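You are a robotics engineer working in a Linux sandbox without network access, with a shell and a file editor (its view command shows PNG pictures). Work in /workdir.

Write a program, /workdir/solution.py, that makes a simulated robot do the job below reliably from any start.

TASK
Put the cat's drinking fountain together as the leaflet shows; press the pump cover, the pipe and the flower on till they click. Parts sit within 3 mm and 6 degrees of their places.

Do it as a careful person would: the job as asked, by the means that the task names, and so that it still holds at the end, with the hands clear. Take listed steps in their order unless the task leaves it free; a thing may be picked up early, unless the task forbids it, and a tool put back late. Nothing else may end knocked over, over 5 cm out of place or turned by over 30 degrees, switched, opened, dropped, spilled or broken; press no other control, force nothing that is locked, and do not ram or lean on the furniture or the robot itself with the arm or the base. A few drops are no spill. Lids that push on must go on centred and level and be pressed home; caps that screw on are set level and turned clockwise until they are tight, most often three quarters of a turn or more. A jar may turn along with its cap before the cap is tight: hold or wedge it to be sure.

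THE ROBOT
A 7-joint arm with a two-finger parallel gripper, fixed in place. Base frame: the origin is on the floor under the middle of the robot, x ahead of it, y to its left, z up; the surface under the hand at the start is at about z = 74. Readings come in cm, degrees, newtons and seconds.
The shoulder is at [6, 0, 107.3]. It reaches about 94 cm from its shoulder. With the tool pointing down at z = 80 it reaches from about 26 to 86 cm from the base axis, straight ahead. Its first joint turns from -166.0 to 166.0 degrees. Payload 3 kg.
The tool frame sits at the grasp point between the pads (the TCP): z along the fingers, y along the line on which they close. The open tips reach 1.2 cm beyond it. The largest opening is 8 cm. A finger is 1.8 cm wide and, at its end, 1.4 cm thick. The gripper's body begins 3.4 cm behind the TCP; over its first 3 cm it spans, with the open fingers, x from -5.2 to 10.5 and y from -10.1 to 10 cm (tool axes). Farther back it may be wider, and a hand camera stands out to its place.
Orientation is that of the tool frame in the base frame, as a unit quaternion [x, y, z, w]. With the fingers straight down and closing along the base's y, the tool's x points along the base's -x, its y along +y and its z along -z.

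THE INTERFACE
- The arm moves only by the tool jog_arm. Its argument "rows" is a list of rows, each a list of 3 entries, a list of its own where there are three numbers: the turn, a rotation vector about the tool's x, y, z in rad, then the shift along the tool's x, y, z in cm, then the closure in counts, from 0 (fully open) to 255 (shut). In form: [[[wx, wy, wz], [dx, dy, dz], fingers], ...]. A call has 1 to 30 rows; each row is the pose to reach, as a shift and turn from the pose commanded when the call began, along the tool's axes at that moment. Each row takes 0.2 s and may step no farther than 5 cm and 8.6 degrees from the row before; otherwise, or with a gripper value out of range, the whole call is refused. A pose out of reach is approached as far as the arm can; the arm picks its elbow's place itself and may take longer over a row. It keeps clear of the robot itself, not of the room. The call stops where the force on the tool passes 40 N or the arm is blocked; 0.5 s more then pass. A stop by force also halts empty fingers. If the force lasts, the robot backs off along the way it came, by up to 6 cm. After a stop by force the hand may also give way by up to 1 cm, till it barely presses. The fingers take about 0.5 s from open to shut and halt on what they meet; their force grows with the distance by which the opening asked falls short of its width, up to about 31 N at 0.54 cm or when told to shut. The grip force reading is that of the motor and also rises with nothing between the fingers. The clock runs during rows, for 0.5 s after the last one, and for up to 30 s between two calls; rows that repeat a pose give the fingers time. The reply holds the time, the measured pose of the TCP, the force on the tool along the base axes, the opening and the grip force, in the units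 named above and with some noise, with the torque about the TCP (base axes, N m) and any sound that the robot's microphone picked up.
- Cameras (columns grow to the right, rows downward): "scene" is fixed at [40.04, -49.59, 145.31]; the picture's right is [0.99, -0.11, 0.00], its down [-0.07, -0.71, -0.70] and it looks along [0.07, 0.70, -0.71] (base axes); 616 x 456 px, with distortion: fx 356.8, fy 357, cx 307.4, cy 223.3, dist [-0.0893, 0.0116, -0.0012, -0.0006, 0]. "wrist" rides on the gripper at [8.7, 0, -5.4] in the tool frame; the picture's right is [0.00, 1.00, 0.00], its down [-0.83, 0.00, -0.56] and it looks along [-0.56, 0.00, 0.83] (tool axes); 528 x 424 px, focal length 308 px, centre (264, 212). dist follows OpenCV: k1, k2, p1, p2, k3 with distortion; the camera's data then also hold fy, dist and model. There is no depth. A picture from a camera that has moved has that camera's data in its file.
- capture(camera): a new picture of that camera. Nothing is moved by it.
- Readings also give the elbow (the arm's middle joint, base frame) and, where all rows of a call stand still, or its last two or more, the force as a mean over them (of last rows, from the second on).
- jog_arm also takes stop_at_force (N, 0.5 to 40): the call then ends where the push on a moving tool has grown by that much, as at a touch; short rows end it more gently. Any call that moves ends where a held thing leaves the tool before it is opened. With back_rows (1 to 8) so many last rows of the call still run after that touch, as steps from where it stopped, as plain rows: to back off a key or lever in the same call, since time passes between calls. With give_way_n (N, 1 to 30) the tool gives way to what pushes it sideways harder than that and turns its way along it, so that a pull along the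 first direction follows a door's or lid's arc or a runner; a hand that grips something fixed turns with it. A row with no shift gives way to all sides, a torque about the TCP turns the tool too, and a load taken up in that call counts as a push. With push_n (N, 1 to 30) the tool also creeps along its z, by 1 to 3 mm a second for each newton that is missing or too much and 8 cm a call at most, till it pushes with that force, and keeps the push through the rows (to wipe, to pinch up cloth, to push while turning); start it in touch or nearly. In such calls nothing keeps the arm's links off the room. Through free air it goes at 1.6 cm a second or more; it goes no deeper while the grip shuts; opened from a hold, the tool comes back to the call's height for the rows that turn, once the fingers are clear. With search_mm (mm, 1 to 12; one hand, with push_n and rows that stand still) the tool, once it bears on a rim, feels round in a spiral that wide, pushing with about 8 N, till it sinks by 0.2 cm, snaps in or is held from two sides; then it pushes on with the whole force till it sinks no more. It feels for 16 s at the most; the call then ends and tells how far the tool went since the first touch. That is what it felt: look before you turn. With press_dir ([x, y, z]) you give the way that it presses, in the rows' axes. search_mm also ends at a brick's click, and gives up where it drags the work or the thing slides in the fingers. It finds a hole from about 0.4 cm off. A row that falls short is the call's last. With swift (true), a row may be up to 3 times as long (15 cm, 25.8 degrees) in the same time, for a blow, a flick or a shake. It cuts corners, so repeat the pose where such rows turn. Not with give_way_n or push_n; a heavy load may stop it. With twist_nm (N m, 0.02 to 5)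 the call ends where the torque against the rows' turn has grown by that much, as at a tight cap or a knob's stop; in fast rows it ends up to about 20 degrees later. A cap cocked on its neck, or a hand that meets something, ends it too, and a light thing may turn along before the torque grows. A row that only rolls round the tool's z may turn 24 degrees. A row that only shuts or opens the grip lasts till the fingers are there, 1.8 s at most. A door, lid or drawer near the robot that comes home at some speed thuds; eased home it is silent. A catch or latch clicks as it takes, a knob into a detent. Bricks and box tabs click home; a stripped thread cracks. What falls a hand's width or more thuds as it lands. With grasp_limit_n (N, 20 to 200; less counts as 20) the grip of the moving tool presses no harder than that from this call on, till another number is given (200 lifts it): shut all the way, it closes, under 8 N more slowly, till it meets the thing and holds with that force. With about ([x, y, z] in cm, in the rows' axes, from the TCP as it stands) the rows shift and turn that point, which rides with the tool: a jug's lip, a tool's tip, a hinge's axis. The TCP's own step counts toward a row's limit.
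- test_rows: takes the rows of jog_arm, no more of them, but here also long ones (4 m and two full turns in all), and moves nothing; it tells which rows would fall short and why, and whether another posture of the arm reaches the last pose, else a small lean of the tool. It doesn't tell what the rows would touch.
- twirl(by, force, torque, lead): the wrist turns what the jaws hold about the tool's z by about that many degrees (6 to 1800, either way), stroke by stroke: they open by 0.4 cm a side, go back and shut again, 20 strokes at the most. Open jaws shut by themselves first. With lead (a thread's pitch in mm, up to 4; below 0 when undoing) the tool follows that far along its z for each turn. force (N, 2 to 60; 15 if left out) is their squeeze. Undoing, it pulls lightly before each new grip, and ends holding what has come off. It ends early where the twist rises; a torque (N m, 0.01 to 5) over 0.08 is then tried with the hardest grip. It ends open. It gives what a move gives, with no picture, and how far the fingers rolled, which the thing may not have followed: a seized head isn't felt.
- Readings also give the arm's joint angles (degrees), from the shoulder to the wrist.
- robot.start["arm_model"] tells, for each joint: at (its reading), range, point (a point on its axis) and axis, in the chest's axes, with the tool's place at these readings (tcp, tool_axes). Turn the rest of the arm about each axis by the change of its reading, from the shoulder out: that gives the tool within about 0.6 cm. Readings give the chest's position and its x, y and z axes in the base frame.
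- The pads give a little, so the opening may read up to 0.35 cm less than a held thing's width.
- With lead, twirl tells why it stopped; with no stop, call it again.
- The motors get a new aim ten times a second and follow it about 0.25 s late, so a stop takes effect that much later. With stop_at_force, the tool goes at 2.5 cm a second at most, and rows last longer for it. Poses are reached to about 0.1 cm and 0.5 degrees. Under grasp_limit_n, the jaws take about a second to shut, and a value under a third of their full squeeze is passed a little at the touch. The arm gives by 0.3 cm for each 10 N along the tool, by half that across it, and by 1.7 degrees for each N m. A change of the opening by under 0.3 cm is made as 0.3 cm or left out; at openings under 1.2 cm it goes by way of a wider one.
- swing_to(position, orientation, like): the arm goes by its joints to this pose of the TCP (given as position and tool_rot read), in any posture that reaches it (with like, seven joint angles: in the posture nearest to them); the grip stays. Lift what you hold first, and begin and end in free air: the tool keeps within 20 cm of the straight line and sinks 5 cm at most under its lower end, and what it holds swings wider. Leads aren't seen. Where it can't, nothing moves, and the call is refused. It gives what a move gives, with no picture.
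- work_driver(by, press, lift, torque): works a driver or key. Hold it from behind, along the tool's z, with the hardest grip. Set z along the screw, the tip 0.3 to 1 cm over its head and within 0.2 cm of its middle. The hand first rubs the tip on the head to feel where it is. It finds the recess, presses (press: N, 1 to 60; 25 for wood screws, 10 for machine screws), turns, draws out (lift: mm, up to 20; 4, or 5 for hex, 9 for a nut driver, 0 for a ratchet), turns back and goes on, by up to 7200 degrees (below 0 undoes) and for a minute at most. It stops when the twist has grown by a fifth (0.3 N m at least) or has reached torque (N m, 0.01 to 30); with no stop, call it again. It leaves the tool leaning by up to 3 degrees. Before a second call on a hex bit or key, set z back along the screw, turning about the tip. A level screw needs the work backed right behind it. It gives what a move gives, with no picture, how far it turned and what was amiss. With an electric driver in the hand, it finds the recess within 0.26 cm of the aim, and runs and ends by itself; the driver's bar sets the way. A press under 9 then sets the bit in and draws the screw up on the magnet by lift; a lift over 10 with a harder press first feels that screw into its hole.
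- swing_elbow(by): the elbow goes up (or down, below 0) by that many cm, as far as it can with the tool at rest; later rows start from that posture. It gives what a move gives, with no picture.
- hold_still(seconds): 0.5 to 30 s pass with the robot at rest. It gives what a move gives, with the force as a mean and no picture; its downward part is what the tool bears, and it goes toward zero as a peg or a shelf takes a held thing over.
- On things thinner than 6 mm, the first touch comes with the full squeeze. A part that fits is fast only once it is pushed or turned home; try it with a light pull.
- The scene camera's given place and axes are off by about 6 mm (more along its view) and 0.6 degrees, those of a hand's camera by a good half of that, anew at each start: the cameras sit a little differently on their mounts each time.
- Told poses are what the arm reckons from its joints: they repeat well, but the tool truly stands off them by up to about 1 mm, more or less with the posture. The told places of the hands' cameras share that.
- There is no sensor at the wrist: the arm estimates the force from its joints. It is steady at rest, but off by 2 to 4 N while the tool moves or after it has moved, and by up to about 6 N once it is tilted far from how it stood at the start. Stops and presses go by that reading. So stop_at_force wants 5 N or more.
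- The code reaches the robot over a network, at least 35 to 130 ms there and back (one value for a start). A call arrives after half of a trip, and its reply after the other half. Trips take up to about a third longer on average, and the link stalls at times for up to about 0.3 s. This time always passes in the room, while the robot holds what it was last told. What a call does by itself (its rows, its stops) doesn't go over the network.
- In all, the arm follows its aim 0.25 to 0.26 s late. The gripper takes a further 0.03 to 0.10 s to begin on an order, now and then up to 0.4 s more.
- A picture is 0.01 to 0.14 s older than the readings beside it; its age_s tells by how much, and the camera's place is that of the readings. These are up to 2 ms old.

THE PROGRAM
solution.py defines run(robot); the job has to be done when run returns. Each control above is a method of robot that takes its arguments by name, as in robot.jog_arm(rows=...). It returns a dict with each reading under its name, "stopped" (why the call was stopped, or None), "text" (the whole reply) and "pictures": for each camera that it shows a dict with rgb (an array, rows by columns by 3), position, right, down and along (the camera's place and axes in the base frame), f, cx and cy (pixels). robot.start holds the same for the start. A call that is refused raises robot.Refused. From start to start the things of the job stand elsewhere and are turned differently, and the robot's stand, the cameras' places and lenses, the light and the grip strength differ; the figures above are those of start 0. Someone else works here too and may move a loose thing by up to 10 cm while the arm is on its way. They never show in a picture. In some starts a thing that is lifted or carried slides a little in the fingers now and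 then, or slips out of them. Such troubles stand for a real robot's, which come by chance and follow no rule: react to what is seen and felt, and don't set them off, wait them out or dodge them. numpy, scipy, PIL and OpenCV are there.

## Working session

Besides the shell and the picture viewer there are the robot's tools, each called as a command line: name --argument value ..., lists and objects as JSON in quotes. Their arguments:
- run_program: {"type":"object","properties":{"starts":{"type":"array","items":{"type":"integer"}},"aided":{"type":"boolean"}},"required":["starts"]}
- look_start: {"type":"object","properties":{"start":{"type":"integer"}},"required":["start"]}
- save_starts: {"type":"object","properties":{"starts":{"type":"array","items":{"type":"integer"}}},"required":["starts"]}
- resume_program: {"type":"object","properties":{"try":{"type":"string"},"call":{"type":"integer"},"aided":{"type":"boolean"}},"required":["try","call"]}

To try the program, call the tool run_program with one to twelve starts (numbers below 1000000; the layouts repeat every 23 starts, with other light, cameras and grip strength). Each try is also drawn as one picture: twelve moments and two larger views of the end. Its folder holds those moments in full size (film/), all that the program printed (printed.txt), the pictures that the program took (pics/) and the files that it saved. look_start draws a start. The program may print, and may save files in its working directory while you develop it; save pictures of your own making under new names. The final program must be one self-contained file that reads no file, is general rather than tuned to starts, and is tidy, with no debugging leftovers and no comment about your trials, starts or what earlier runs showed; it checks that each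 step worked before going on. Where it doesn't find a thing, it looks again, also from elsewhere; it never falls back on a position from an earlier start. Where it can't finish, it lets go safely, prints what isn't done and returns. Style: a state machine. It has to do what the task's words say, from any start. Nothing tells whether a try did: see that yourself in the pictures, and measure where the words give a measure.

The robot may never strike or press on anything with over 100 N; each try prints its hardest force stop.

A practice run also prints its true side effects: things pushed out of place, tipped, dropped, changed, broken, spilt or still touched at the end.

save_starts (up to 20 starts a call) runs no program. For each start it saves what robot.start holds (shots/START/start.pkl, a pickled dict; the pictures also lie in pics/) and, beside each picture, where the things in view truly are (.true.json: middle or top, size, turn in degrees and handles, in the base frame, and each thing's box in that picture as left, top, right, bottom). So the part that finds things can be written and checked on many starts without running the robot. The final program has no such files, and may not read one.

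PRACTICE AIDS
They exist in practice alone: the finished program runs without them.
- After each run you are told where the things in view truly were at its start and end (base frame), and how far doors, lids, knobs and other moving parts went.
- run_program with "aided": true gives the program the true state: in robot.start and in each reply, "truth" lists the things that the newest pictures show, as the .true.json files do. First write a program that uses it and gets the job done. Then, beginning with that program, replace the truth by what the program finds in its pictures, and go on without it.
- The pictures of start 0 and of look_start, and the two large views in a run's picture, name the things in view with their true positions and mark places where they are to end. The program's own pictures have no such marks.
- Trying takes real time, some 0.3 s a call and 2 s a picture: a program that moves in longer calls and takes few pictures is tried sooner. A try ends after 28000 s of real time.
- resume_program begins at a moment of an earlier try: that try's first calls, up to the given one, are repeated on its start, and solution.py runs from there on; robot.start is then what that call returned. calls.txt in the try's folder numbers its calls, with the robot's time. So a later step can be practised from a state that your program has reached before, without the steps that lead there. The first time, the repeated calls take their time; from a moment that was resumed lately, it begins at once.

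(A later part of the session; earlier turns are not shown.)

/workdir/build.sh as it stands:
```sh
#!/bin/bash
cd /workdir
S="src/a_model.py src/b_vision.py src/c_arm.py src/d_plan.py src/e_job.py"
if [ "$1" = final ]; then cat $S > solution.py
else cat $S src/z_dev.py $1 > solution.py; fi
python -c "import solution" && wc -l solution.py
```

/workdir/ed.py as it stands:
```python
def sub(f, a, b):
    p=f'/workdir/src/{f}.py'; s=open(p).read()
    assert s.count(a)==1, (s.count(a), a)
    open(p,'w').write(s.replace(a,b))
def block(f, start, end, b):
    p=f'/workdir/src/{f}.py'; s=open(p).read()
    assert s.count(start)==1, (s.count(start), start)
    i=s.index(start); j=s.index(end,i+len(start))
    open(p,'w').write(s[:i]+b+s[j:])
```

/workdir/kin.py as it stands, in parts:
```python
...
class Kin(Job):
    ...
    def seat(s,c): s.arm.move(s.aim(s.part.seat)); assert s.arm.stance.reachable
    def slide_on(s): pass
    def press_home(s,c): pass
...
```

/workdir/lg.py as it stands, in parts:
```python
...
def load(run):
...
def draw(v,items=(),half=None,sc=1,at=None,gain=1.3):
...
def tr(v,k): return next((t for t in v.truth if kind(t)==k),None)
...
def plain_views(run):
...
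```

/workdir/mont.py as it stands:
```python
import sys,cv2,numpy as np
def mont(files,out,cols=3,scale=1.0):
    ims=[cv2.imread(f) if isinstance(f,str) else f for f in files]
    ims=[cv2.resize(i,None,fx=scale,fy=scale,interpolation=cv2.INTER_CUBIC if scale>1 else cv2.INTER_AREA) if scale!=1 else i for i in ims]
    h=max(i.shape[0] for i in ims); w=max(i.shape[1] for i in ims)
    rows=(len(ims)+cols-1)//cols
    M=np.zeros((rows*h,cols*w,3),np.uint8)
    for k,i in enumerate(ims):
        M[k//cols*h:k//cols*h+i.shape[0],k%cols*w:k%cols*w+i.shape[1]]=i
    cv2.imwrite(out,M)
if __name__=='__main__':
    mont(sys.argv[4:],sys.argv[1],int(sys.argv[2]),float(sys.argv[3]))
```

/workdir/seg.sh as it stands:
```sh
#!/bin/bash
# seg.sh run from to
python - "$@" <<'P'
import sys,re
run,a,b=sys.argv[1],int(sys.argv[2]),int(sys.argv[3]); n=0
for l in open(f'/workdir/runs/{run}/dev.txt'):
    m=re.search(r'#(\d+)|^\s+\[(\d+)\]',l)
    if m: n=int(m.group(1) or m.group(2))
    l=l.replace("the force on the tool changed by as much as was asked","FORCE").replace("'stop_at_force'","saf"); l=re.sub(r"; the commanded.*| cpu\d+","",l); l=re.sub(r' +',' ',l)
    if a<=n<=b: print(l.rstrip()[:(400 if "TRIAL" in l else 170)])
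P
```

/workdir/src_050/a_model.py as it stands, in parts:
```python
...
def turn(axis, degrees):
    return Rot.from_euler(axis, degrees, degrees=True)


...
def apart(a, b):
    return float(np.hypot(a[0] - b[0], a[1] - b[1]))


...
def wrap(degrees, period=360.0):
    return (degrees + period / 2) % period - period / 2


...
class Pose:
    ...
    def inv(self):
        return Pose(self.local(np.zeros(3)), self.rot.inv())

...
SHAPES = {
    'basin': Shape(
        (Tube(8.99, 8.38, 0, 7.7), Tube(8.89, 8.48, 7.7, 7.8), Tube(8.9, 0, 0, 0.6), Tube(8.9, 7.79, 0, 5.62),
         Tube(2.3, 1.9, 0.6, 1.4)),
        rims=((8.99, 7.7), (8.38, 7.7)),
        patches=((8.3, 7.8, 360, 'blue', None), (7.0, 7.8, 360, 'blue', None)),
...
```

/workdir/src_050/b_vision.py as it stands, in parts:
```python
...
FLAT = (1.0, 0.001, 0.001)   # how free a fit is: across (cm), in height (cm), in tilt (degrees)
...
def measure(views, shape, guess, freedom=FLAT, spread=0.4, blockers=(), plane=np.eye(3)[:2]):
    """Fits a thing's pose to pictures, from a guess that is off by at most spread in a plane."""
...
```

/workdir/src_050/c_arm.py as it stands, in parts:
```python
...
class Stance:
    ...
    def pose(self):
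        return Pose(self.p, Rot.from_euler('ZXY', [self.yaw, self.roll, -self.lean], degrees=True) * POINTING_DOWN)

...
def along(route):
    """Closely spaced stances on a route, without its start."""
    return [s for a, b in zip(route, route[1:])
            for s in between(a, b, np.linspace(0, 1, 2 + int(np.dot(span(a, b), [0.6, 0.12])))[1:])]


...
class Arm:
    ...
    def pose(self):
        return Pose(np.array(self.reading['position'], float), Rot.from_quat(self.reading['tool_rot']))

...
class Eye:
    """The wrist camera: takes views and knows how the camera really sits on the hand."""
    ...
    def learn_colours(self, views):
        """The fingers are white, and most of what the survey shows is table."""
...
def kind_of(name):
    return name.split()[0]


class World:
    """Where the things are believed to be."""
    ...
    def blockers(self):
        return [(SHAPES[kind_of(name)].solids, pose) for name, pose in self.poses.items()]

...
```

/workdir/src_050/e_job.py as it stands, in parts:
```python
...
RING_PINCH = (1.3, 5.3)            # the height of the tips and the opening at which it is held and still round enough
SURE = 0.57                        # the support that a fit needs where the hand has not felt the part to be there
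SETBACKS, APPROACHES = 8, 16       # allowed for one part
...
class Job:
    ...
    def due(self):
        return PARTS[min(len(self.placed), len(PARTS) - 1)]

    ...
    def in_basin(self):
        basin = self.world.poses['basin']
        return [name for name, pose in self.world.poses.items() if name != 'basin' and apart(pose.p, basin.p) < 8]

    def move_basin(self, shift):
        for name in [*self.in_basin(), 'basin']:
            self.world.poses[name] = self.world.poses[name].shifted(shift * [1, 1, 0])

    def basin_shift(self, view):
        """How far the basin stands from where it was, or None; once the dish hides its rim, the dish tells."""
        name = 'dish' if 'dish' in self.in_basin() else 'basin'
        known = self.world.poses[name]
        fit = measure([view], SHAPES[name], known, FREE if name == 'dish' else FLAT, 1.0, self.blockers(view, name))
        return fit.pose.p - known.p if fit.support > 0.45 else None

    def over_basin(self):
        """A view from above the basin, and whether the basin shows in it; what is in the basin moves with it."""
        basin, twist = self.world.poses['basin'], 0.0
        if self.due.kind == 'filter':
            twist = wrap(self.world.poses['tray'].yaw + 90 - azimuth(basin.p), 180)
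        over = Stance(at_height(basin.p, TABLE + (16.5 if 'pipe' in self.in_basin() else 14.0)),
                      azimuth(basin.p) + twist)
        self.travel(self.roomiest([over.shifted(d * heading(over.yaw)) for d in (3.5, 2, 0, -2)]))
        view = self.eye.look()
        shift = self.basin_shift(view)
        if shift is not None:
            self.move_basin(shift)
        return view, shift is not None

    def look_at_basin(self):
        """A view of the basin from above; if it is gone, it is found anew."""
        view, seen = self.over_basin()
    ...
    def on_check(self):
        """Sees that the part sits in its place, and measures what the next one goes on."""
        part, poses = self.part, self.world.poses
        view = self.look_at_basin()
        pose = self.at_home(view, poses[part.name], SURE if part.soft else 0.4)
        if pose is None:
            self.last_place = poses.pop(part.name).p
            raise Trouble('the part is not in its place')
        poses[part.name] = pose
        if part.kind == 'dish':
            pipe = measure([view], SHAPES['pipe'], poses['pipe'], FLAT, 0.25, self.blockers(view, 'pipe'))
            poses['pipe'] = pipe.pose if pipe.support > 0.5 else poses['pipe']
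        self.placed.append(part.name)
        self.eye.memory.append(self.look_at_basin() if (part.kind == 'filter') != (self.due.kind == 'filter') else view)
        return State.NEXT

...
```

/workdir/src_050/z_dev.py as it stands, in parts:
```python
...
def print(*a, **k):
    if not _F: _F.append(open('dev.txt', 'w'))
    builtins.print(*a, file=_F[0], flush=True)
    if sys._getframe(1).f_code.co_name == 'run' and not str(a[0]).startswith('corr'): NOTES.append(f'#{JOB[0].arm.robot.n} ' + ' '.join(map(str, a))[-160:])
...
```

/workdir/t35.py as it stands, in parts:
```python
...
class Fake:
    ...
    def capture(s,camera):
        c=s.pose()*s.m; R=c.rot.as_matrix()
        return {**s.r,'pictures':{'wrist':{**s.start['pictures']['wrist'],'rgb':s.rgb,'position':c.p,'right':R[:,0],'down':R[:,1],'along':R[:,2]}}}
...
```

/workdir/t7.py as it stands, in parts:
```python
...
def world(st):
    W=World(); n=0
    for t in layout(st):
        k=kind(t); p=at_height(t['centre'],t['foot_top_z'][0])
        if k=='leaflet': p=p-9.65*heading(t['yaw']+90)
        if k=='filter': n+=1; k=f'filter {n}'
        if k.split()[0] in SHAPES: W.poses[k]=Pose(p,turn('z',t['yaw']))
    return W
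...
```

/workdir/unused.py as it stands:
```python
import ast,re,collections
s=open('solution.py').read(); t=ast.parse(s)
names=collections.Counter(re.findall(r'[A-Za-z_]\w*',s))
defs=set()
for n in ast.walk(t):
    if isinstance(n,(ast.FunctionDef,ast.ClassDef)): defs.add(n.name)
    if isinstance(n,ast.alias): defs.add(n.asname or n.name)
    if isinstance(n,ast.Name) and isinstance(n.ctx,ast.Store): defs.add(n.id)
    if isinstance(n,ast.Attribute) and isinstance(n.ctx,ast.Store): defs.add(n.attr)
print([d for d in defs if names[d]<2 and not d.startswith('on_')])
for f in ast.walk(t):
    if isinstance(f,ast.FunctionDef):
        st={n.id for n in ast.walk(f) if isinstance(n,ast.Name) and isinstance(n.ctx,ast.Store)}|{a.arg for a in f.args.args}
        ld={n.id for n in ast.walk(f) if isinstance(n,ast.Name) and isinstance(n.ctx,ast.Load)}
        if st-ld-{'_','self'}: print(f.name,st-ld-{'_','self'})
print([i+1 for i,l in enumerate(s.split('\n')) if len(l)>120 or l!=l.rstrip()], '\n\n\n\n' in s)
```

```bash
cd /workdir && ./seg.sh 050_start82 316 342; echo; ./seg.sh 047_start92 190 217; ls -d runs/04[5-9]* runs/050* | wc -l
```

```text
 [318] on_grasp dish sup 1.00 d [ 0. -0.01 -0.02] tilt 0.0 tool [0.06 0. 2.91] err [ 0.04 0.02 -0.02] ttilt 0
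 [321] fit_in_hand dish sup 1.00 d [0.01 0.01 0.03] tilt 0.1 tool [0.05 0.01 2.88] err [ 0.06 -0.05 0.01] ttilt 0
on_carry dish #321 t504
 [325] fit_in_hand dish sup 1.00 d [0.02 0. 0.02] tilt 0.8 tool [0.05 0.01 2.88] err [-0.03 -0.05 0.01] ttilt 1
on_insert dish #325 t512
 #327 t514 {saf: 8.0} [46.56, -13.82, 89.13] F[0.1, 1.3, -1.6] gap 2.75 28.7 []
 [328] fit_in_hand dish sup 1.00 d [0.01 0. 0.02] tilt 0.8 tool [0.05 0.01 2.88] err [-0.01 0. -0.05] ttilt 1
 #330 t521 {saf: 6.0} [46.48, -13.8, 84.56] F[-0.6, -0.4, -2.5] gap 2.75 29.3 ["stopped in row 25: FORCE
 #331 t523 {saf: 9.0} [46.5, -13.8, 84.54] F[-0.7, -0.4, -3.3] gap 2.75 29.2 ["stopped in row 4: FORCE
 #332 t524 {'push_n': 8} [46.53, -13.81, 84.53] F[-3.5, 0.4, 6.4] gap 2.75 29.2 []
 #333 t526 {saf: 6.0} [46.53, -13.8, 84.52] F[-1.3, 0.1, -1.0] gap 2.75 29.2 ["stopped in row 3: FORCE
 #334 t543 {'push_n': 8, 'search_mm': 3} [46.31, -13.89, 84.2] F[6.0, -2.2, 7.8] gap 2.75 28.9 ['the tool went since the first touch: [-0.22, -0.08, -0.32]']
 #335 t544 {saf: 6.0} [46.3, -13.89, 84.22] F[4.7, -1.3, -1.1] gap 2.75 29.1 ["stopped in row 3: FORCE
on_check dish #337 t547
 [339] basin_shift dish sup 1.00 d [-0.26 -0.01 -0.01] tilt 0.1 tool [ 3.67 -0.09 9.26] err [ 0.01 -0.02 -0.01] ttilt 0
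 [339] at_home dish sup 1.00 d [ 0. 0. -0.01] tilt 0.1 tool [ 3.67 -0.09 9.26] err [ 0.01 -0.02 -0.01] ttilt 0
 [339] on_check pipe sup 0.91 d [ 0.14 -0.05 0. ] tilt 0.0 tool [ 3.53 -0.09 11.15] err [-0.05 0.03 -0.02] ttilt 0
on_next dish #339 t548
on_approach flower #339 t548
 [341] on_find flower sup 0.92 d [ 0.18 -0.01 -0. ] tilt 0.0 tool [-0.19 0.14 12.03] err [-0.09 0. -0. ] ttilt 0
on_grasp flower #341 t553 grasp [ 75.81 -47.51 76.05 -0.09 0. 0. ] n0

 [192] fit_in_hand pipe sup 0.85 d [-0.06 -0. -0.04] tilt 0.0 tool [0.01 0.03 5.44] err [-0.03 -0. -0.04] ttilt 0
on_carry pipe #192 t313
 [198] fit_in_hand pipe sup 0.94 d [-0.01 0.02 -0. ] tilt 0.6 tool [0.01 0.02 5.44] err [0.01 0.06 0. ] ttilt 0
 [198] basin_shift basin sup 0.96 d [-0.02 -0.01 0. ] tilt 0.0 tool [ 0.12 -0.04 15.16] err [0.02 0.06 0. ] ttilt 0
on_insert pipe #198 t324
 #200 t328 {saf: 8.0} [54.62, 9.25, 86.63] F[0.0, 0.9, 1.4] gap 1.58 27.3 []
 [201] fit_in_hand pipe sup 0.93 d [-0. 0.02 0.01] tilt 0.7 tool [0.01 0.02 5.42] err [-0. -0.05 0.01] ttilt 0
 #205 t333 {saf: 6.0} [54.68, 9.24, 85.9] F[0.7, -0.1, 2.4] gap 1.58 27.3 ["stopped in row 5: FORCE
 #206 t334 {saf: 9.0} [54.7, 9.24, 85.89] F[0.8, 0.3, 1.7] gap 1.58 26.6 ["stopped in row 4: FORCE
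 #207 t336 {'push_n': 8} [54.68, 9.27, 85.86] F[-0.2, 0.2, 7.8] gap 1.58 26.6 []
 #208 t337 {saf: 6.0} [54.71, 9.28, 85.79] F[0.6, 0.5, 0.7] gap 1.57 26.8 ["stopped in row 4: FORCE
 #209 t355 {'push_n': 8, 'search_mm': 3} [54.55, 9.21, 84.82] F[4.0, -0.2, 7.8] gap 1.57 26.9 ['the tool went since the first touch: [-0.15, -0.04, -0.02]']
 #210 t356 {saf: 6.0} [54.53, 9.2, 84.81] F[3.3, 0.4, 12.6] gap 1.57 27.2 []
 #211 t359 {'push_n': 20} [54.61, 9.21, 84.69] F[0.6, -0.2, 20.7] gap 1.57 27.3 ['heard: snap']
on_check pipe #215 t364
 [217] basin_shift basin sup 0.96 d [0.03 0.01 0. ] tilt 0.0 tool [ 3.64 -0.07 16.56] err [0.06 0.08 0. ] ttilt 0
 [217] at_home pipe sup 0.98 d [-0.08 -0.07 0. ] tilt 0.0 tool [ 3.67 -0.05 11.26] err [ 0.08 0.08 -0.02] ttilt 0
on_next pipe #217 t365
on_approach tray #217 t365
34
```

```bash
cd /workdir && sed -n 243,279p src/b_vision.py; ./build.sh
```

```text
def dot_pairs(view, shape, pose, blockers, reach):
    """The model's dots that have a dark dot within reach (cm), those dots, and how many should show."""
    points = np.vstack(shape.dots)
    points = points[view.shows(pose.apply(points + 0.1 * UP), [(shape.solids, pose), *blockers])]
    if not len(points) or not len(view.dark_dots):
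        return points[:0], np.zeros((0, 2)), len(points)
    world = pose.apply(points)
    gaps = np.linalg.norm(view.project(world)[:, None] - view.dark_dots, axis=2)
    near = gaps.min(1) < reach * view.focal / np.linalg.norm(world - view.camera.p, axis=1)
    return points[near], view.dark_dots[gaps.argmin(1)[near]], len(points)


def dot_matches(view, shape, pose, blockers, reach):
    points, found, _ = dot_pairs(view, shape, pose, blockers, reach)
    normals = np.tile(np.eye(2), (len(points), 1))
    return np.repeat(points, 2, 0), np.repeat(found, 2, 0), normals, np.full(len(normals), 12.0)


def align_dots(view, shape, pose, spread):
    """The shift and turn of a thing that lays the most of its dots on dark dots."""
    model = np.vstack(shape.dots)
    eye = pose.local(view.camera.p)
    rays = np.c_[(view.dark_dots - view.centre) / view.focal, np.ones(len(view.dark_dots))]
    rays = (pose.rot.inv() * view.camera.rot).apply(rays).reshape(-1, 3)
    seen = (eye + rays * ((model[0, 2] - eye[2]) / np.minimum(rays[:, 2], -1e-3))[:, None])[:, :2]
    cells = int(2 * spread / 0.15) + 3
    best = (0.0, pose)
    for yaw in np.arange(0, shape.period, 1.0):
        shifts = (seen[:, None] - turn('z', yaw).apply(model)[:, :2]).reshape(-1, 2)
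        votes, xs, ys = np.histogram2d(*shifts.T, cells, [[-0.075 * cells, 0.075 * cells]] * 2)
        votes = cv2.GaussianBlur(votes, (3, 3), 0.9, borderType=cv2.BORDER_CONSTANT)
        i, j = np.unravel_index(votes.argmax(), votes.shape)
        if votes[i, j] > best[0]:
            best = (votes[i, j], pose * Pose(np.array([xs[i] + 0.075, ys[j] + 0.075, 0.0]), turn('z', yaw)))
    return best[1]


2188 solution.py
```

run_program --starts '[323]' --aided true

```text
start 323: the program ran to its end; ended at 601 s after 373 calls; force stops 0; side effects: none; picture: runs/055_start323/film.png
truly, at the start (base frame, cm): fountain basin middle [52.0, 29.8, 77.9], turned -58.0 degrees; fountain pump middle [48.2, 76.8, 75.6], turned 114.0 degrees; pump impeller middle [53.9, 64.4, 75.6], turned 107.0 degrees; foam ring middle [21.8, 45.1, 75.1], turned 39.0 degrees; filter tray middle [62.5, 10.4, 75.0], turned 119.0 degrees; carbon filter middle [72.1, -4.6, 74.7], turned -158.0 degrees; carbon filter middle [77.9, 13.2, 74.7], turned 44.0 degrees; drinking dish middle [42.5, 48.8, 75.4], turned -56.0 degrees; pump cover middle [72.2, 24.8, 75.5], turned -1.0 degrees; riser pipe middle [31.6, 64.3, 77.7], turned -71.0 degrees; flower spout middle [50.7, -0.3, 75.2], turned -46.0 degrees; drying stand middle [28.3, 63.2, 75.1], turned -161.0 degrees
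truly, at the end (base frame, cm): fountain basin middle [52.1, 29.8, 77.9], turned -58.0 degrees; drinking dish middle [52.1, 29.9, 82.6], turned -76.0 degrees; flower spout middle [52.0, 29.8, 85.5], turned -13.0 degrees; leaflet middle [85.3, 40.4, 87.3], turned -63.0 degrees
#182 ring: the part is not in its place | #373 The fountain is assembled.
```

```bash
cd /workdir && grep -A7 "on_insert filter" runs/055_start323/dev.txt | cut -c1-150; cat > solution.py <<'E'
def run(robot):
    s=robot.start
    print(s['position'],s['ft_force'],s['finger_gap'],s['stopped'])
    r=robot.capture(camera='wrist')
    for t in r['truth']: print({k:v for k,v in t.items() if k in('name','centre','tilt','turn','yaw')})
E
```

```text
on_insert filter 1 #275 t448 cpu23
    #277 t451 {'stop_at_force': 8.0} [55.7, 26.93, 84.44] F[1.1, 0.0, 1.5] gap 4.19 31.7 []
  [278] fit_in_hand filter sup 0.76 d [0.01 0.02 0.03] tilt 0.4 tool [-0.06  0.02  1.98] err [-0.05  0.05  0.03] ttilt 0
    #282 t458 {'stop_at_force': 6.0} [55.75, 26.98, 82.07] F[0.0, -0.2, 1.3] gap 4.19 32.0 ["stopped in row 15: the force on the tool changed by as mu
on_check filter 1 #284 t461 cpu23
  [286] basin_shift basin sup 0.85 d [ 0.01  0.   -0.  ] tilt 0.0 tool [ 3.52  0.06 16.53] err [ 0.02  0.01 -0.  ] ttilt 0
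  [286] at_home filter sup 0.65 d [0.09 0.02 0.  ] tilt 0.0 tool [ 3.39 -4.7  10.55] err [ 0.03  0.07 -0.05] ttilt 0
on_next filter 1 #286 t466 cpu24
--
on_insert filter 2 #304 t497 cpu24
    #306 t501 {'stop_at_force': 8.0} [48.53, 32.6, 84.53] F[0.5, 0.3, 0.5] gap 4.22 32.0 []
  [307] fit_in_hand filter sup 0.85 d [ 0.01 -0.01  0.02] tilt 1.1 tool [-0.05  0.    2.06] err [-0.06 -0.05  0.02] ttilt 1
    #310 t507 {'stop_at_force': 6.0} [48.54, 32.67, 82.08] F[1.3, 0.2, 3.2] gap 4.22 32.0 ["stopped in row 15: the force on the tool changed by as muc
on_check filter 2 #312 t510 cpu24
  [315] basin_shift basin sup 0.84 d [-0.01 -0.01 -0.  ] tilt 0.0 tool [ 3.53  0.07 16.49] err [ 0.01  0.01 -0.  ] ttilt 0
  [315] at_home filter sup 0.81 d [ 0.05 -0.02  0.  ] tilt 0.0 tool [ 3.46  4.52 10.48] err [-0.05  0.01 -0.05] ttilt 0
  [317] basin_shift basin sup 0.88 d [0. 0. 0.] tilt 0.0 tool [ 3.52 -0.05 16.51] err [0.01 0.01 0.  ] ttilt 0
```

resume_program --try "054_start323" --call 290 --aided true

```text
start 323: the program ran to its end; ended at 469 s after 1 calls; force stops 0; side effects: fo filter1 is still touched; picture: runs/056_start323/film.png
truly, at the start (base frame, cm): fountain basin middle [52.0, 29.8, 77.9], turned -58.0 degrees; fountain pump middle [48.2, 76.8, 75.6], turned 114.0 degrees; pump impeller middle [53.9, 64.4, 75.6], turned 107.0 degrees; foam ring middle [21.8, 45.1, 75.1], turned 39.0 degrees; filter tray middle [62.5, 10.4, 75.0], turned 119.0 degrees; carbon filter middle [72.1, -4.6, 74.7], turned -158.0 degrees; carbon filter middle [77.9, 13.2, 74.7], turned 44.0 degrees; drinking dish middle [42.5, 48.8, 75.4], turned -56.0 degrees; pump cover middle [72.2, 24.8, 75.5], turned -1.0 degrees; riser pipe middle [31.6, 64.3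, 77.7], turned -71.0 degrees; flower spout middle [50.7, -0.3, 75.2], turned -46.0 degrees; drying stand middle [28.3, 63.2, 75.1], turned -161.0 degrees
truly, at the end (base frame, cm): fountain basin middle [60.4, 29.8, 77.9], turned -58.0 degrees; filter tray middle [60.5, 29.9, 80.6], turned 98.0 degrees; carbon filter middle [59.9, 34.5, 81.0], turned -56.0 degrees; carbon filter middle [77.9, 13.2, 74.7], turned 44.0 degrees; drinking dish middle [42.5, 48.8, 75.4], turned -56.0 degrees; riser pipe middle [60.4, 29.8, 82.4], turned -109.0 degrees; flower spout middle [50.7, -0.3, 75.2], turned -46.0 degrees; leaflet middle [85.3, 40.4, 87.3], turned -63.0 degrees; drying stand middle [28.3, 63.2, 75.1], turned -161.0 degrees
[59.89, 34.43, 82.29] [-0.2, -0.3, 1.6] 4.22 stopped in row 3: the force on the tool changed by as much as was asked; the commanded pose now lies on the row's line, as far along as the tool got
{'name': 'fountain basin', 'centre': [60.4, 29.8, 77.9], 'yaw': -58.0, 'tilt': 0}
{'name': 'fountain pump', 'centre': [60.4, 29.8, 76.2], 'yaw': 85.0, 'tilt': 0}
{'name': 'pump impeller', 'centre': [60.4, 29.8, 77.2], 'yaw': 83.0, 'tilt': 0}
{'name': 'foam ring', 'centre': [60.5, 29.7, 76.5], 'yaw': 1.0, 'tilt': 0}
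{'name': 'filter tray', 'centre': [60.5, 29.9, 80.6], 'yaw': 98.0, 'tilt': 0}
{'name': 'carbon filter', 'centre': [59.9, 34.5, 81.0], 'yaw': -56.0, 'tilt': 2}
{'name': 'carbon filter', 'centre': [77.9, 13.2, 74.7], 'yaw': 44.0, 'tilt': 0}
{'name': 'drinking dish', 'centre': [42.5, 48.8, 75.4], 'yaw': -56.0, 'tilt': 0}
{'name': 'pump cover', 'centre': [60.4, 29.8, 79.0], 'yaw': 38.0, 'tilt': 0}
{'name': 'riser pipe', 'centre': [60.4, 29.8, 82.4], 'yaw': -109.0, 'tilt': 0}
{'name': 'flower spout', 'centre': [50.7, -0.3, 75.2], 'yaw': -46.0, 'tilt': 0}
{'name': 'leaflet', 'centre': [85.3, 40.4, 87.3], 'yaw': -63.0, 'tilt': 0}
{'name': 'drying stand', 'centre': [28.3, 63.2, 75.1], 'yaw': -161.0, 'tilt': 0}
```

```bash
cd /workdir && python - <<'E'
from ed import *
sub('e_job','''    def over_basin(self):
''','''    def follow_tray(self, view):
        """Sees whether the tray has turned on the pipe; the filters in it turn along."""
        poses, shape, known = self.world.poses, SHAPES['tray'], self.world.poses['tray']
        slight, wide = (measure([view], replace(shape, period=arc), known * Pose(np.zeros(3), turn('z', -arc / 2)),
                                FLAT, 0.3, self.blockers(view, 'tray')) for arc in (TRAY_DOT_PITCH, shape.period))
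        fit = wide if wide.support > slight.support + 0.15 else slight
        if fit.support > 0.5:
            for name in self.in_basin():
                if kind_of(name) in ('tray', 'filter'):
                    poses[name] = fit.pose * known.inv() * poses[name]

    def over_basin(self):
''')
sub('e_job','''            self.move_basin(shift)
        return view, shift is not None
''','''            self.move_basin(shift)
            if self.due.kind == 'filter':
                self.follow_tray(view)
        return view, shift is not None
''')
sub('e_job',"self.look_at_basin() if (part.kind == 'filter') != (self.due.kind == 'filter') else view","self.look_at_basin() if 'filter' in (part.kind, self.due.kind) else view")
sub('e_job','''SURE = 0.57 ''','''TRAY_DOT_PITCH = 15.0              # in degrees, between the dots along the tray's rim
SURE = 0.57 ''')
E
cat > t49.py <<'E'
from lg import *
import glob
for run in sorted(glob.glob('runs/047_*')+glob.glob('runs/049_*')+glob.glob('runs/050_*')+glob.glob('runs/055_*')):
    try: L,V=load(run.split('/')[-1])
    except FileNotFoundError: continue
    out=[]
    for n,v in V.items():
        if v.state=='on_check' and v.step in('tray','filter 1','filter 2') and (v.step!='tray' or (n-2 in V or n-3 in V)):
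            j=Job.__new__(Job); j.world=World(v.world.poses); j.held=None
            j.move_basin(j.basin_shift(v)); a=j.world.poses['tray']; j.follow_tray(v); b=j.world.poses['tray']; t=tr(v,'tray')
            out.append(f"{np.linalg.norm((b.p-a.p)[:2]):.2f}/{wrap(b.yaw-a.yaw):.1f}/{wrap(b.yaw-t['yaw'],180):.1f}"+('!' if a is b else ''))
    print(run[5:],*out)
V=plain_views('054_start323'); Eye(None).learn_colours(list(V.values())[:6])
j=Job.__new__(Job); j.held=None; j.world=World({'basin':Pose(np.array([60.4,29.8,74])),'pipe':Pose(np.array([60.4,29.8,79.3])),'tray':Pose(np.array([60.5,29.9,79.6]),turn('z',98))})
for n in (301,336,366,427,485):
    v=V[n]; v.white,v.table_hue=V[5].white,V[5].table_hue
    if n==336: j.world.poses['filter 1']=j.world.poses['tray']*Pose(np.array([4.6,0,.4]))
    if n==366: j.world.poses['filter 2']=j.world.poses['tray']*Pose(np.array([-4.6,0,.4]))
    j.move_basin(j.basin_shift(v)); j.follow_tray(v); print(n,j.world.poses['tray'].p,round(j.world.poses['tray'].yaw,1),[(measure([v],SHAPES['filter'],p,FLAT,.4,j.blockers(v,k)).pose.p-p.p) for k,p in j.world.poses.items() if 'filter' in k])
E
python t49.py
```

```text
047_start100 0.02/-0.0/-0.2 0.02/-0.0/-0.3 0.01/-0.1/-0.3 0.01/-0.1/-0.3
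047_start92 0.02/-0.0/-0.3 0.01/-0.0/-0.3 0.02/0.0/-0.3 0.02/0.0/-0.2
047_start93 0.01/-0.0/-0.3 0.02/-0.0/-0.3 0.02/0.2/-0.1 0.01/0.2/-0.1
047_start95 0.01/-0.0/0.1 0.01/-0.0/0.1 0.01/-0.0/0.1 0.00/0.0/0.1
049_start35 0.01/0.0/-0.3 0.03/0.0/-0.3 0.02/-0.0/-0.3 0.01/-0.0/-0.4
049_start36
049_start37 0.01/0.0/-0.3 0.02/0.0/-0.3 0.03/0.0/-0.3 0.03/-0.0/-0.3
049_start38 0.02/0.0/-0.3 0.00/0.1/-0.3 0.01/0.0/-0.3 0.02/0.0/-0.3
050_start36 0.01/0.0/0.8 0.07/0.1/0.9 0.00/0.5/0.2 0.00/0.4/0.2
050_start58 0.00/0.0/0.1 0.01/0.0/0.0 0.01/0.1/0.1 0.01/0.0/0.0
050_start59 0.02/-0.0/-0.7 0.02/0.0/-0.6 0.02/0.1/-0.5 0.01/0.1/-0.5
050_start60 0.01/-0.0/0.1 0.01/-0.1/0.1 0.03/-0.1/0.0 0.02/-0.1/0.1
050_start61 0.04/0.0/-0.0 0.01/0.0/-0.0 0.02/-0.0/-0.1 0.01/-0.0/-0.1
050_start82 0.02/-0.0/0.1 0.02/-0.1/0.1 0.05/-0.0/0.1 0.03/-0.1/0.1
055_start323 0.01/0.0/-0.2 0.01/0.0/-0.2 0.00/0.0/-0.2 0.01/0.0/-0.2
301 [60.52 30.06 79.6 ] 97.7 []
336 [60.11 30.17 79.6 ] 94.4 [array([-0.02, -0.09,  0.  ])]
366 [60.07 30.25 79.6 ] 93.3 [array([-0.02, -0.09,  0.  ]), array([-0.02, -0.04,  0.  ])]
427 [60.13 30.37 79.6 ] 93.6 [array([-0.01, -0.08,  0.  ]), array([0.02, 0.05, 0.  ])]
485 [60.06 30.09 79.6 ] 94.2 [array([-0.01, -0.09, -0.  ]), array([-0.02, -0.02, -0.  ])]
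```

```bash
cd /workdir && sed -i 's/    def slide_on(s): pass/    def slide_on(s): pass\n    def follow_tray(s,v): pass/' kin.py && cat > t48.py <<'E'
from lg import *
ims=[]
for run,p in (('053_start22',(64.6,-7.4)),('054_start292',(43.1,5.1)),('051_start20',(75.9,-29.3)),('051_start16',(48.3,-34))):
    V=plain_views(run); ns=list(V)
    i=next(i for i,n in enumerate(ns) if apart(V[n].tool.p,np.array([*p,0]))<1 and V[n].tool.p[2]<78)
    ims+=[draw(V[n],sc=0.6,gain=1.0) for n in ns[i-1:i+1]]
mont(ims,'pics/t48.png',4)
E
python t48.py
```

```text
(no output)
```

View /workdir/pics/t48.png

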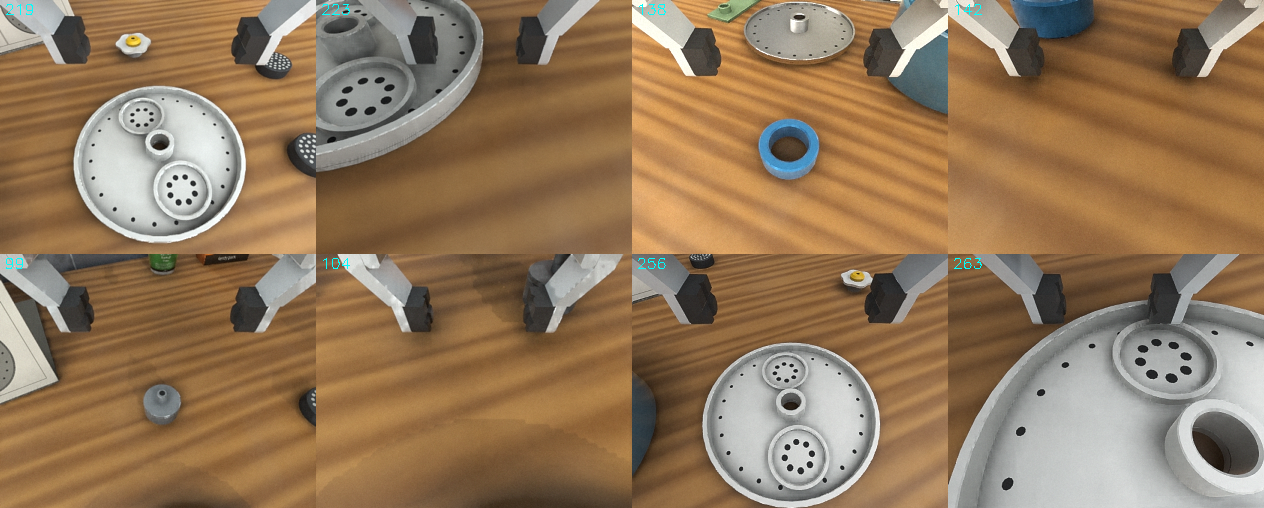

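```bash
cd /workdir && ./build.sh final && python unused.py && python kin.py base "range(21)"
```

```text
2111 solution.py
['__mul__']
[] False
21 of 21
```

run_program --starts '[1012,1037,1062,1087,1111,1136]'

```text
start 1012: the program ran to its end; ended at 526 s after 337 calls; force stops 0; side effects: none; picture: runs/057_start1012/film.png
truly, at the start (base frame, cm): fountain basin middle [54.6, 9.1, 77.9], turned -100.0 degrees; fountain pump middle [61.4, 59.8, 75.6], turned -137.0 degrees; pump impeller middle [72.3, 34.3, 75.6], turned 36.0 degrees; foam ring middle [37.7, 50.2, 75.1], turned -175.0 degrees; filter tray middle [58.4, -12.9, 75.0], turned 91.0 degrees; carbon filter middle [66.4, -28.5, 74.7], turned 6.0 degrees; carbon filter middle [79.3, -9.3, 74.7], turned 95.0 degrees; drinking dish middle [54.5, 30.5, 75.4], turned 84.0 degrees; pump cover middle [71.6, 8.1, 75.5], turned 102.0 degrees; riser pipe middle [71.0, 44.4, 77.7], turned -87.0 degrees; flower spout middle [45.5, -25.8, 75.2], turned 103.0 degrees
truly, at the end (base frame, cm): fountain basin middle [54.6, 9.1, 77.9], turned -100.0 degrees; drinking dish middle [54.7, 9.1, 82.6], turned 62.0 degrees; flower spout middle [54.7, 9.1, 85.5], turned 146.0 degrees; leaflet middle [91.1, 21.1, 87.3], turned -79.0 degrees; drying stand middle [67.5, 44.2, 75.1], turned -177.0 degrees
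The fountain is assembled.

start 1037: the program ran to its end; ended at 554 s after 351 calls; force stops 0; side effects: none; picture: runs/057_start1037/film.png
truly, at the start (base frame, cm): fountain basin middle [56.5, 20.3, 77.9], turned -58.0 degrees; fountain pump middle [59.0, 58.9, 75.6], turned -42.0 degrees; pump impeller middle [71.6, 35.3, 75.6], turned -23.0 degrees; foam ring middle [31.2, 55.1, 75.1], turned -145.0 degrees; filter tray middle [71.9, 4.9, 75.0], turned -167.0 degrees; carbon filter middle [56.8, -19.5, 74.7], turned 122.0 degrees; carbon filter middle [70.8, -16.6, 74.7], turned 107.0 degrees; drinking dish middle [43.7, 37.7, 75.4], turned -49.0 degrees; pump cover middle [88.5, 12.5, 75.5], turned -67.0 degrees; riser pipe middle [49.7, 62.9, 77.7], turned -53.0 degrees; flower spout middle [81.0, -17.8, 75.2], turned 172.0 degrees
truly, at the end (base frame, cm): fountain basin middle [56.5, 20.3, 77.9], turned -58.0 degrees; drinking dish middle [56.5, 20.3, 82.6], turned -77.0 degrees; flower spout middle [56.5, 20.3, 85.5], turned -153.0 degrees; leaflet middle [84.2, 40.6, 87.3], turned -61.0 degrees
dish: the part is no longer between the fingers
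The fountain is assembled.

start 1062: the program ran to its end; ended at 624 s after 384 calls; force stops 0; side effects: none; picture: runs/057_start1062/film.png
truly, at the start (base frame, cm): fountain basin middle [61.6, 15.9, 77.9], turned -59.0 degrees; fountain pump middle [70.1, 53.7, 75.6], turned -15.0 degrees; pump impeller middle [54.5, 43.6, 75.6], turned -109.0 degrees; foam ring middle [29.4, 43.0, 75.1], turned -37.0 degrees; filter tray middle [72.2, -2.2, 75.0], turned 11.0 degrees; carbon filter middle [66.1, -23.6, 74.7], turned 27.0 degrees; carbon filter middle [80.3, -15.2, 74.7], turned -86.0 degrees; drinking dish middle [44.7, 30.9, 75.4], turned -69.0 degrees; pump cover middle [74.4, 23.0, 75.5], turned 34.0 degrees; riser pipe middle [49.0, 52.7, 77.7], turned -57.0 degrees; flower spout middle [87.3, 2.0, 75.2], turned -159.0 degrees
truly, at the end (base frame, cm): fountain basin middle [61.6, 15.9, 77.9], turned -59.0 degrees; drinking dish middle [61.7, 15.9, 82.6], turned -91.0 degrees; flower spout middle [61.6, 15.9, 85.5], turned -146.0 degrees; leaflet middle [91.3, 29.0, 87.3], turned -65.0 degrees
ring: the part is not in its place
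The fountain is assembled.

start 1087: the program ran to its end; ended at 559 s after 357 calls; force stops 0; side effects: none; picture: runs/057_start1087/film.png
truly, at the start (base frame, cm): fountain basin middle [55.5, 26.5, 77.9], turned 36.0 degrees; fountain pump middle [58.2, 52.7, 75.6], turned -94.0 degrees; pump impeller middle [39.3, 33.0, 75.6], turned 78.0 degrees; foam ring middle [32.8, 57.8, 75.1], turned 20.0 degrees; filter tray middle [63.7, 5.0, 75.0], turned 175.0 degrees; carbon filter middle [66.0, -15.8, 74.7], turned -31.0 degrees; carbon filter middle [80.3, -9.2, 74.7], turned 35.0 degrees; drinking dish middle [45.9, 45.4, 75.4], turned -58.0 degrees; pump cover middle [62.3, 43.9, 75.5], turned 2.0 degrees; riser pipe middle [52.9, 67.2, 77.7], turned -78.0 degrees; flower spout middle [78.1, 24.7, 75.2], turned -81.0 degrees
truly, at the end (base frame, cm): fountain basin middle [55.6, 26.7, 77.9], turned 37.0 degrees; drinking dish middle [55.5, 26.7, 82.6], turned -82.0 degrees; flower spout middle [55.6, 26.7, 85.5], turned -73.0 degrees; leaflet middle [84.0, 46.4, 87.3], turned -58.0 degrees
ring: the part is not in its place
The fountain is assembled.

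start 1111: the program ran to its end; ended at 593 s after 373 calls; force stops 0; side effects: none; picture: runs/057_start1111/film.png
truly, at the start (base frame, cm): fountain basin middle [59.2, -6.2, 77.9], turned -93.0 degrees; fountain pump middle [85.3, 27.4, 75.6], turned -166.0 degrees; pump impeller middle [76.1, 18.2, 75.6], turned 99.0 degrees; foam ring middle [73.6, 35.8, 75.1], turned -83.0 degrees; filter tray middle [58.0, -26.0, 75.0], turned 2.0 degrees; carbon filter middle [75.6, -33.8, 74.7], turned 150.0 degrees; carbon filter middle [51.0, -54.3, 74.7], turned 27.0 degrees; drinking dish middle [52.9, 13.8, 75.4], turned 89.0 degrees; pump cover middle [74.4, -8.6, 75.5], turned -45.0 degrees; riser pipe middle [60.5, 33.0, 77.7], turned -128.0 degrees; flower spout middle [43.9, -39.5, 75.2], turned 75.0 degrees; drying stand middle [57.7, 35.1, 75.1], turned 142.0 degrees
truly, at the end (base frame, cm): fountain basin middle [59.2, -6.2, 77.9], turned -93.0 degrees; drinking dish middle [59.3, -6.2, 82.6], turned 66.0 degrees; flower spout middle [59.2, -6.2, 85.5], turned 114.0 degrees; leaflet middle [92.9, -2.3, 87.3], turned -104.0 degrees
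ring: the part is not in its place
ring: the part is not in its place
The fountain is assembled.

start 1136: the program ran to its end; ended at 527 s after 344 calls; force stops 0; side effects: none; picture: runs/057_start1136/film.png
truly, at the start (base frame, cm): fountain basin middle [57.3, 6.0, 77.9], turned -74.0 degrees; fountain pump middle [70.0, 46.7, 75.6], turned -76.0 degrees; pump impeller middle [35.4, 17.8, 75.6], turned 7.0 degrees; foam ring middle [69.1, 27.9, 75.1], turned 97.0 degrees; filter tray middle [52.7, -15.6, 75.0], turned 18.0 degrees; carbon filter middle [70.5, -33.8, 74.7], turned -89.0 degrees; carbon filter middle [79.4, -30.9, 74.7], turned -92.0 degrees; drinking dish middle [50.9, 28.0, 75.4], turned -80.0 degrees; pump cover middle [70.8, -9.0, 75.5], turned -40.0 degrees; riser pipe middle [61.7, 45.0, 77.7], turned -103.0 degrees; flower spout middle [59.2, -30.3, 75.2], turned 62.0 degrees; drying stand middle [58.3, 45.8, 75.1], turned 167.0 degrees
truly, at the end (base frame, cm): fountain basin middle [57.3, 6.0, 77.9], turned -74.0 degrees; drinking dish middle [57.3, 6.1, 82.6], turned -105.0 degrees; flower spout middle [57.3, 6.1, 85.5], turned 99.0 degrees; leaflet middle [89.8, 13.8, 87.3], turned -78.0 degrees
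The fountain is assembled.
```

run_program --starts '[2011,2035,2060,2084,2111,2135]'

```text
start 2011: the program ran to its end; ended at 634 s after 383 calls; force stops 1, the hardest at 40 N; side effects: none; picture: runs/058_start2011/film.png
truly, at the start (base frame, cm): fountain basin middle [51.5, 22.1, 77.9], turned -141.0 degrees; fountain pump middle [27.4, 48.3, 75.6], turned 16.0 degrees; pump impeller middle [62.7, 64.3, 75.6], turned -13.0 degrees; foam ring middle [50.8, 54.0, 75.1], turned 53.0 degrees; filter tray middle [60.2, -0.4, 75.0], turned -58.0 degrees; carbon filter middle [92.6, -6.5, 74.7], turned -74.0 degrees; carbon filter middle [74.1, -9.8, 74.7], turned 78.0 degrees; drinking dish middle [39.9, 39.8, 75.4], turned -148.0 degrees; pump cover middle [66.8, 26.2, 75.5], turned -162.0 degrees; riser pipe middle [51.4, 66.6, 77.7], turned -66.0 degrees; flower spout middle [76.9, 6.4, 75.2], turned 70.0 degrees; drying stand middle [48.2, 65.1, 75.1], turned -156.0 degrees
truly, at the end (base frame, cm): fountain basin middle [51.5, 22.1, 77.9], turned -141.0 degrees; drinking dish middle [51.5, 22.2, 82.6], turned 172.0 degrees; flower spout middle [51.5, 22.2, 85.5], turned 91.0 degrees; leaflet middle [85.5, 40.6, 87.3], turned -56.0 degrees
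The fountain is assembled.

start 2035: the program ran to its end; ended at 574 s after 368 calls; force stops 0; side effects: none; picture: runs/058_start2035/film.png
truly, at the start (base frame, cm): fountain basin middle [57.0, -19.1, 77.9], turned -100.0 degrees; fountain pump middle [81.1, 9.9, 75.6], turned -136.0 degrees; pump impeller middle [37.7, -9.4, 75.6], turned 166.0 degrees; foam ring middle [45.1, 7.8, 75.1], turned 56.0 degrees; filter tray middle [48.2, -42.8, 75.0], turned -18.0 degrees; carbon filter middle [50.8, -67.9, 74.7], turned -1.0 degrees; carbon filter middle [51.4, -59.3, 74.7], turned -122.0 degrees; drinking dish middle [64.2, 1.9, 75.4], turned -104.0 degrees; pump cover middle [70.2, -26.3, 75.5], turned 16.0 degrees; riser pipe middle [71.5, 18.6, 77.7], turned -77.0 degrees; flower spout middle [65.7, -42.8, 75.2], turned -72.0 degrees
truly, at the end (base frame, cm): fountain basin middle [57.0, -19.1, 77.9], turned -100.0 degrees; drinking dish middle [57.0, -19.1, 82.6], turned -110.0 degrees; flower spout middle [57.0, -19.1, 85.5], turned -57.0 degrees; leaflet middle [84.9, -28.7, 87.3], turned -98.0 degrees
The fountain is assembled.

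start 2060: the program ran to its end; ended at 571 s after 362 calls; force stops 0; side effects: none; picture: runs/058_start2060/film.png
truly, at the start (base frame, cm): fountain basin middle [46.4, -13.8, 77.9], turned -160.0 degrees; fountain pump middle [50.4, 24.3, 75.6], turned 29.0 degrees; pump impeller middle [71.2, 37.0, 75.6], turned 164.0 degrees; foam ring middle [44.0, 8.9, 75.1], turned -119.0 degrees; filter tray middle [54.2, -37.3, 75.0], turned -97.0 degrees; carbon filter middle [50.3, -54.3, 74.7], turned -2.0 degrees; carbon filter middle [68.2, -42.7, 74.7], turned -9.0 degrees; drinking dish middle [61.1, 8.2, 75.4], turned -89.0 degrees; pump cover middle [67.9, -22.5, 75.5], turned 155.0 degrees; riser pipe middle [84.3, 20.5, 77.7], turned -80.0 degrees; flower spout middle [57.3, -55.9, 75.2], turned 109.0 degrees
truly, at the end (base frame, cm): fountain basin middle [46.4, -13.8, 77.9], turned -160.0 degrees; drinking dish middle [46.3, -13.8, 82.6], turned -116.0 degrees; flower spout middle [46.4, -13.8, 85.5], turned 138.0 degrees; leaflet middle [90.7, -18.3, 87.3], turned -106.0 degrees
pump: the part is no longer between the fingers
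ring: the part is not in its place
The fountain is assembled.

start 2084: the program ran to its end; ended at 535 s after 347 calls; force stops 0; side effects: none; picture: runs/058_start2084/film.png
truly, at the start (base frame, cm): fountain basin middle [59.3, -8.5, 77.9], turned -86.0 degrees; fountain pump middle [49.4, 30.4, 75.6], turned -95.0 degrees; pump impeller middle [76.7, 14.5, 75.6], turned 132.0 degrees; foam ring middle [65.1, 39.9, 75.1], turned -123.0 degrees; filter tray middle [44.7, -41.5, 75.0], turned 82.0 degrees; carbon filter middle [64.7, -38.1, 74.7], turned -123.0 degrees; carbon filter middle [68.5, -50.7, 74.7], turned -5.0 degrees; drinking dish middle [55.5, 14.5, 75.4], turned -91.0 degrees; pump cover middle [43.4, -4.2, 75.5], turned 66.0 degrees; riser pipe middle [78.6, 29.8, 77.7], turned -54.0 degrees; flower spout middle [64.6, -27.2, 75.2], turned 130.0 degrees
truly, at the end (base frame, cm): fountain basin middle [59.3, -8.5, 77.9], turned -86.0 degrees; drinking dish middle [59.4, -8.5, 82.6], turned -126.0 degrees; flower spout middle [59.4, -8.5, 85.5], turned 151.0 degrees; leaflet middle [84.3, -13.3, 87.3], turned -86.0 degrees
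dish: the part is no longer between the fingers
The fountain is assembled.

start 2111: the program ran to its end; ended at 691 s after 424 calls; force stops 0; side effects: none; picture: runs/058_start2111/film.png
truly, at the start (base frame, cm): fountain basin middle [40.9, 48.6, 77.9], turned -35.0 degrees; fountain pump middle [1.3, 68.0, 75.6], turned -162.0 degrees; pump impeller middle [13.2, 70.4, 75.6], turned -176.0 degrees; foam ring middle [5.9, 78.0, 75.1], turned 44.0 degrees; filter tray middle [60.6, 42.9, 75.0], turned -121.0 degrees; carbon filter middle [29.8, 30.6, 74.7], turned -129.0 degrees; carbon filter middle [74.7, 41.6, 74.7], turned -110.0 degrees; drinking dish middle [14.0, 51.4, 75.4], turned -35.0 degrees; pump cover middle [27.9, 61.4, 75.5], turned -67.0 degrees; riser pipe middle [23.9, 80.1, 77.7], turned -64.0 degrees; flower spout middle [69.4, 27.7, 75.2], turned -125.0 degrees; drying stand middle [20.8, 78.6, 75.1], turned -154.0 degrees
truly, at the end (base frame, cm): fountain basin middle [41.0, 48.6, 77.9], turned -35.0 degrees; drinking dish middle [41.0, 48.7, 82.6], turned -19.0 degrees; flower spout middle [41.0, 48.7, 85.5], turned -94.0 degrees; leaflet middle [56.3, 76.5, 87.3], turned -45.0 degrees; drying stand middle [20.9, 78.6, 75.1], turned -155.0 degrees
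ring: the part is not in its place
ring: the part is not in its place
dish: the part is no longer between the fingers
The fountain is assembled.

start 2135: the program ran to its end; ended at 637 s after 389 calls; force stops 0; side effects: none; picture: runs/058_start2135/film.png
truly, at the start (base frame, cm): fountain basin middle [64.0, 16.5, 77.9], turned -65.0 degrees; fountain pump middle [75.6, 27.2, 75.6], turned -8.0 degrees; pump impeller middle [64.6, 52.7, 75.6], turned 168.0 degrees; foam ring middle [56.4, 56.8, 75.1], turned -169.0 degrees; filter tray middle [70.0, -9.1, 75.0], turned 169.0 degrees; carbon filter middle [76.2, -28.3, 74.7], turned 73.0 degrees; carbon filter middle [91.9, -8.4, 74.7], turned -61.0 degrees; drinking dish middle [52.3, 35.4, 75.4], turned 107.0 degrees; pump cover middle [51.5, 9.0, 75.5], turned -41.0 degrees; riser pipe middle [41.8, 47.6, 77.7], turned -60.0 degrees; flower spout middle [83.1, 15.9, 75.2], turned 52.0 degrees
truly, at the end (base frame, cm): fountain basin middle [63.8, 16.6, 77.9], turned -61.0 degrees; drinking dish middle [63.9, 16.6, 82.6], turned 88.0 degrees; flower spout middle [63.8, 16.6, 85.5], turned 27.0 degrees; leaflet middle [95.3, 27.4, 87.3], turned -56.0 degrees
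pump: the part is no longer between the fingers
ring: the part is not in its place
The fountain is assembled.
```

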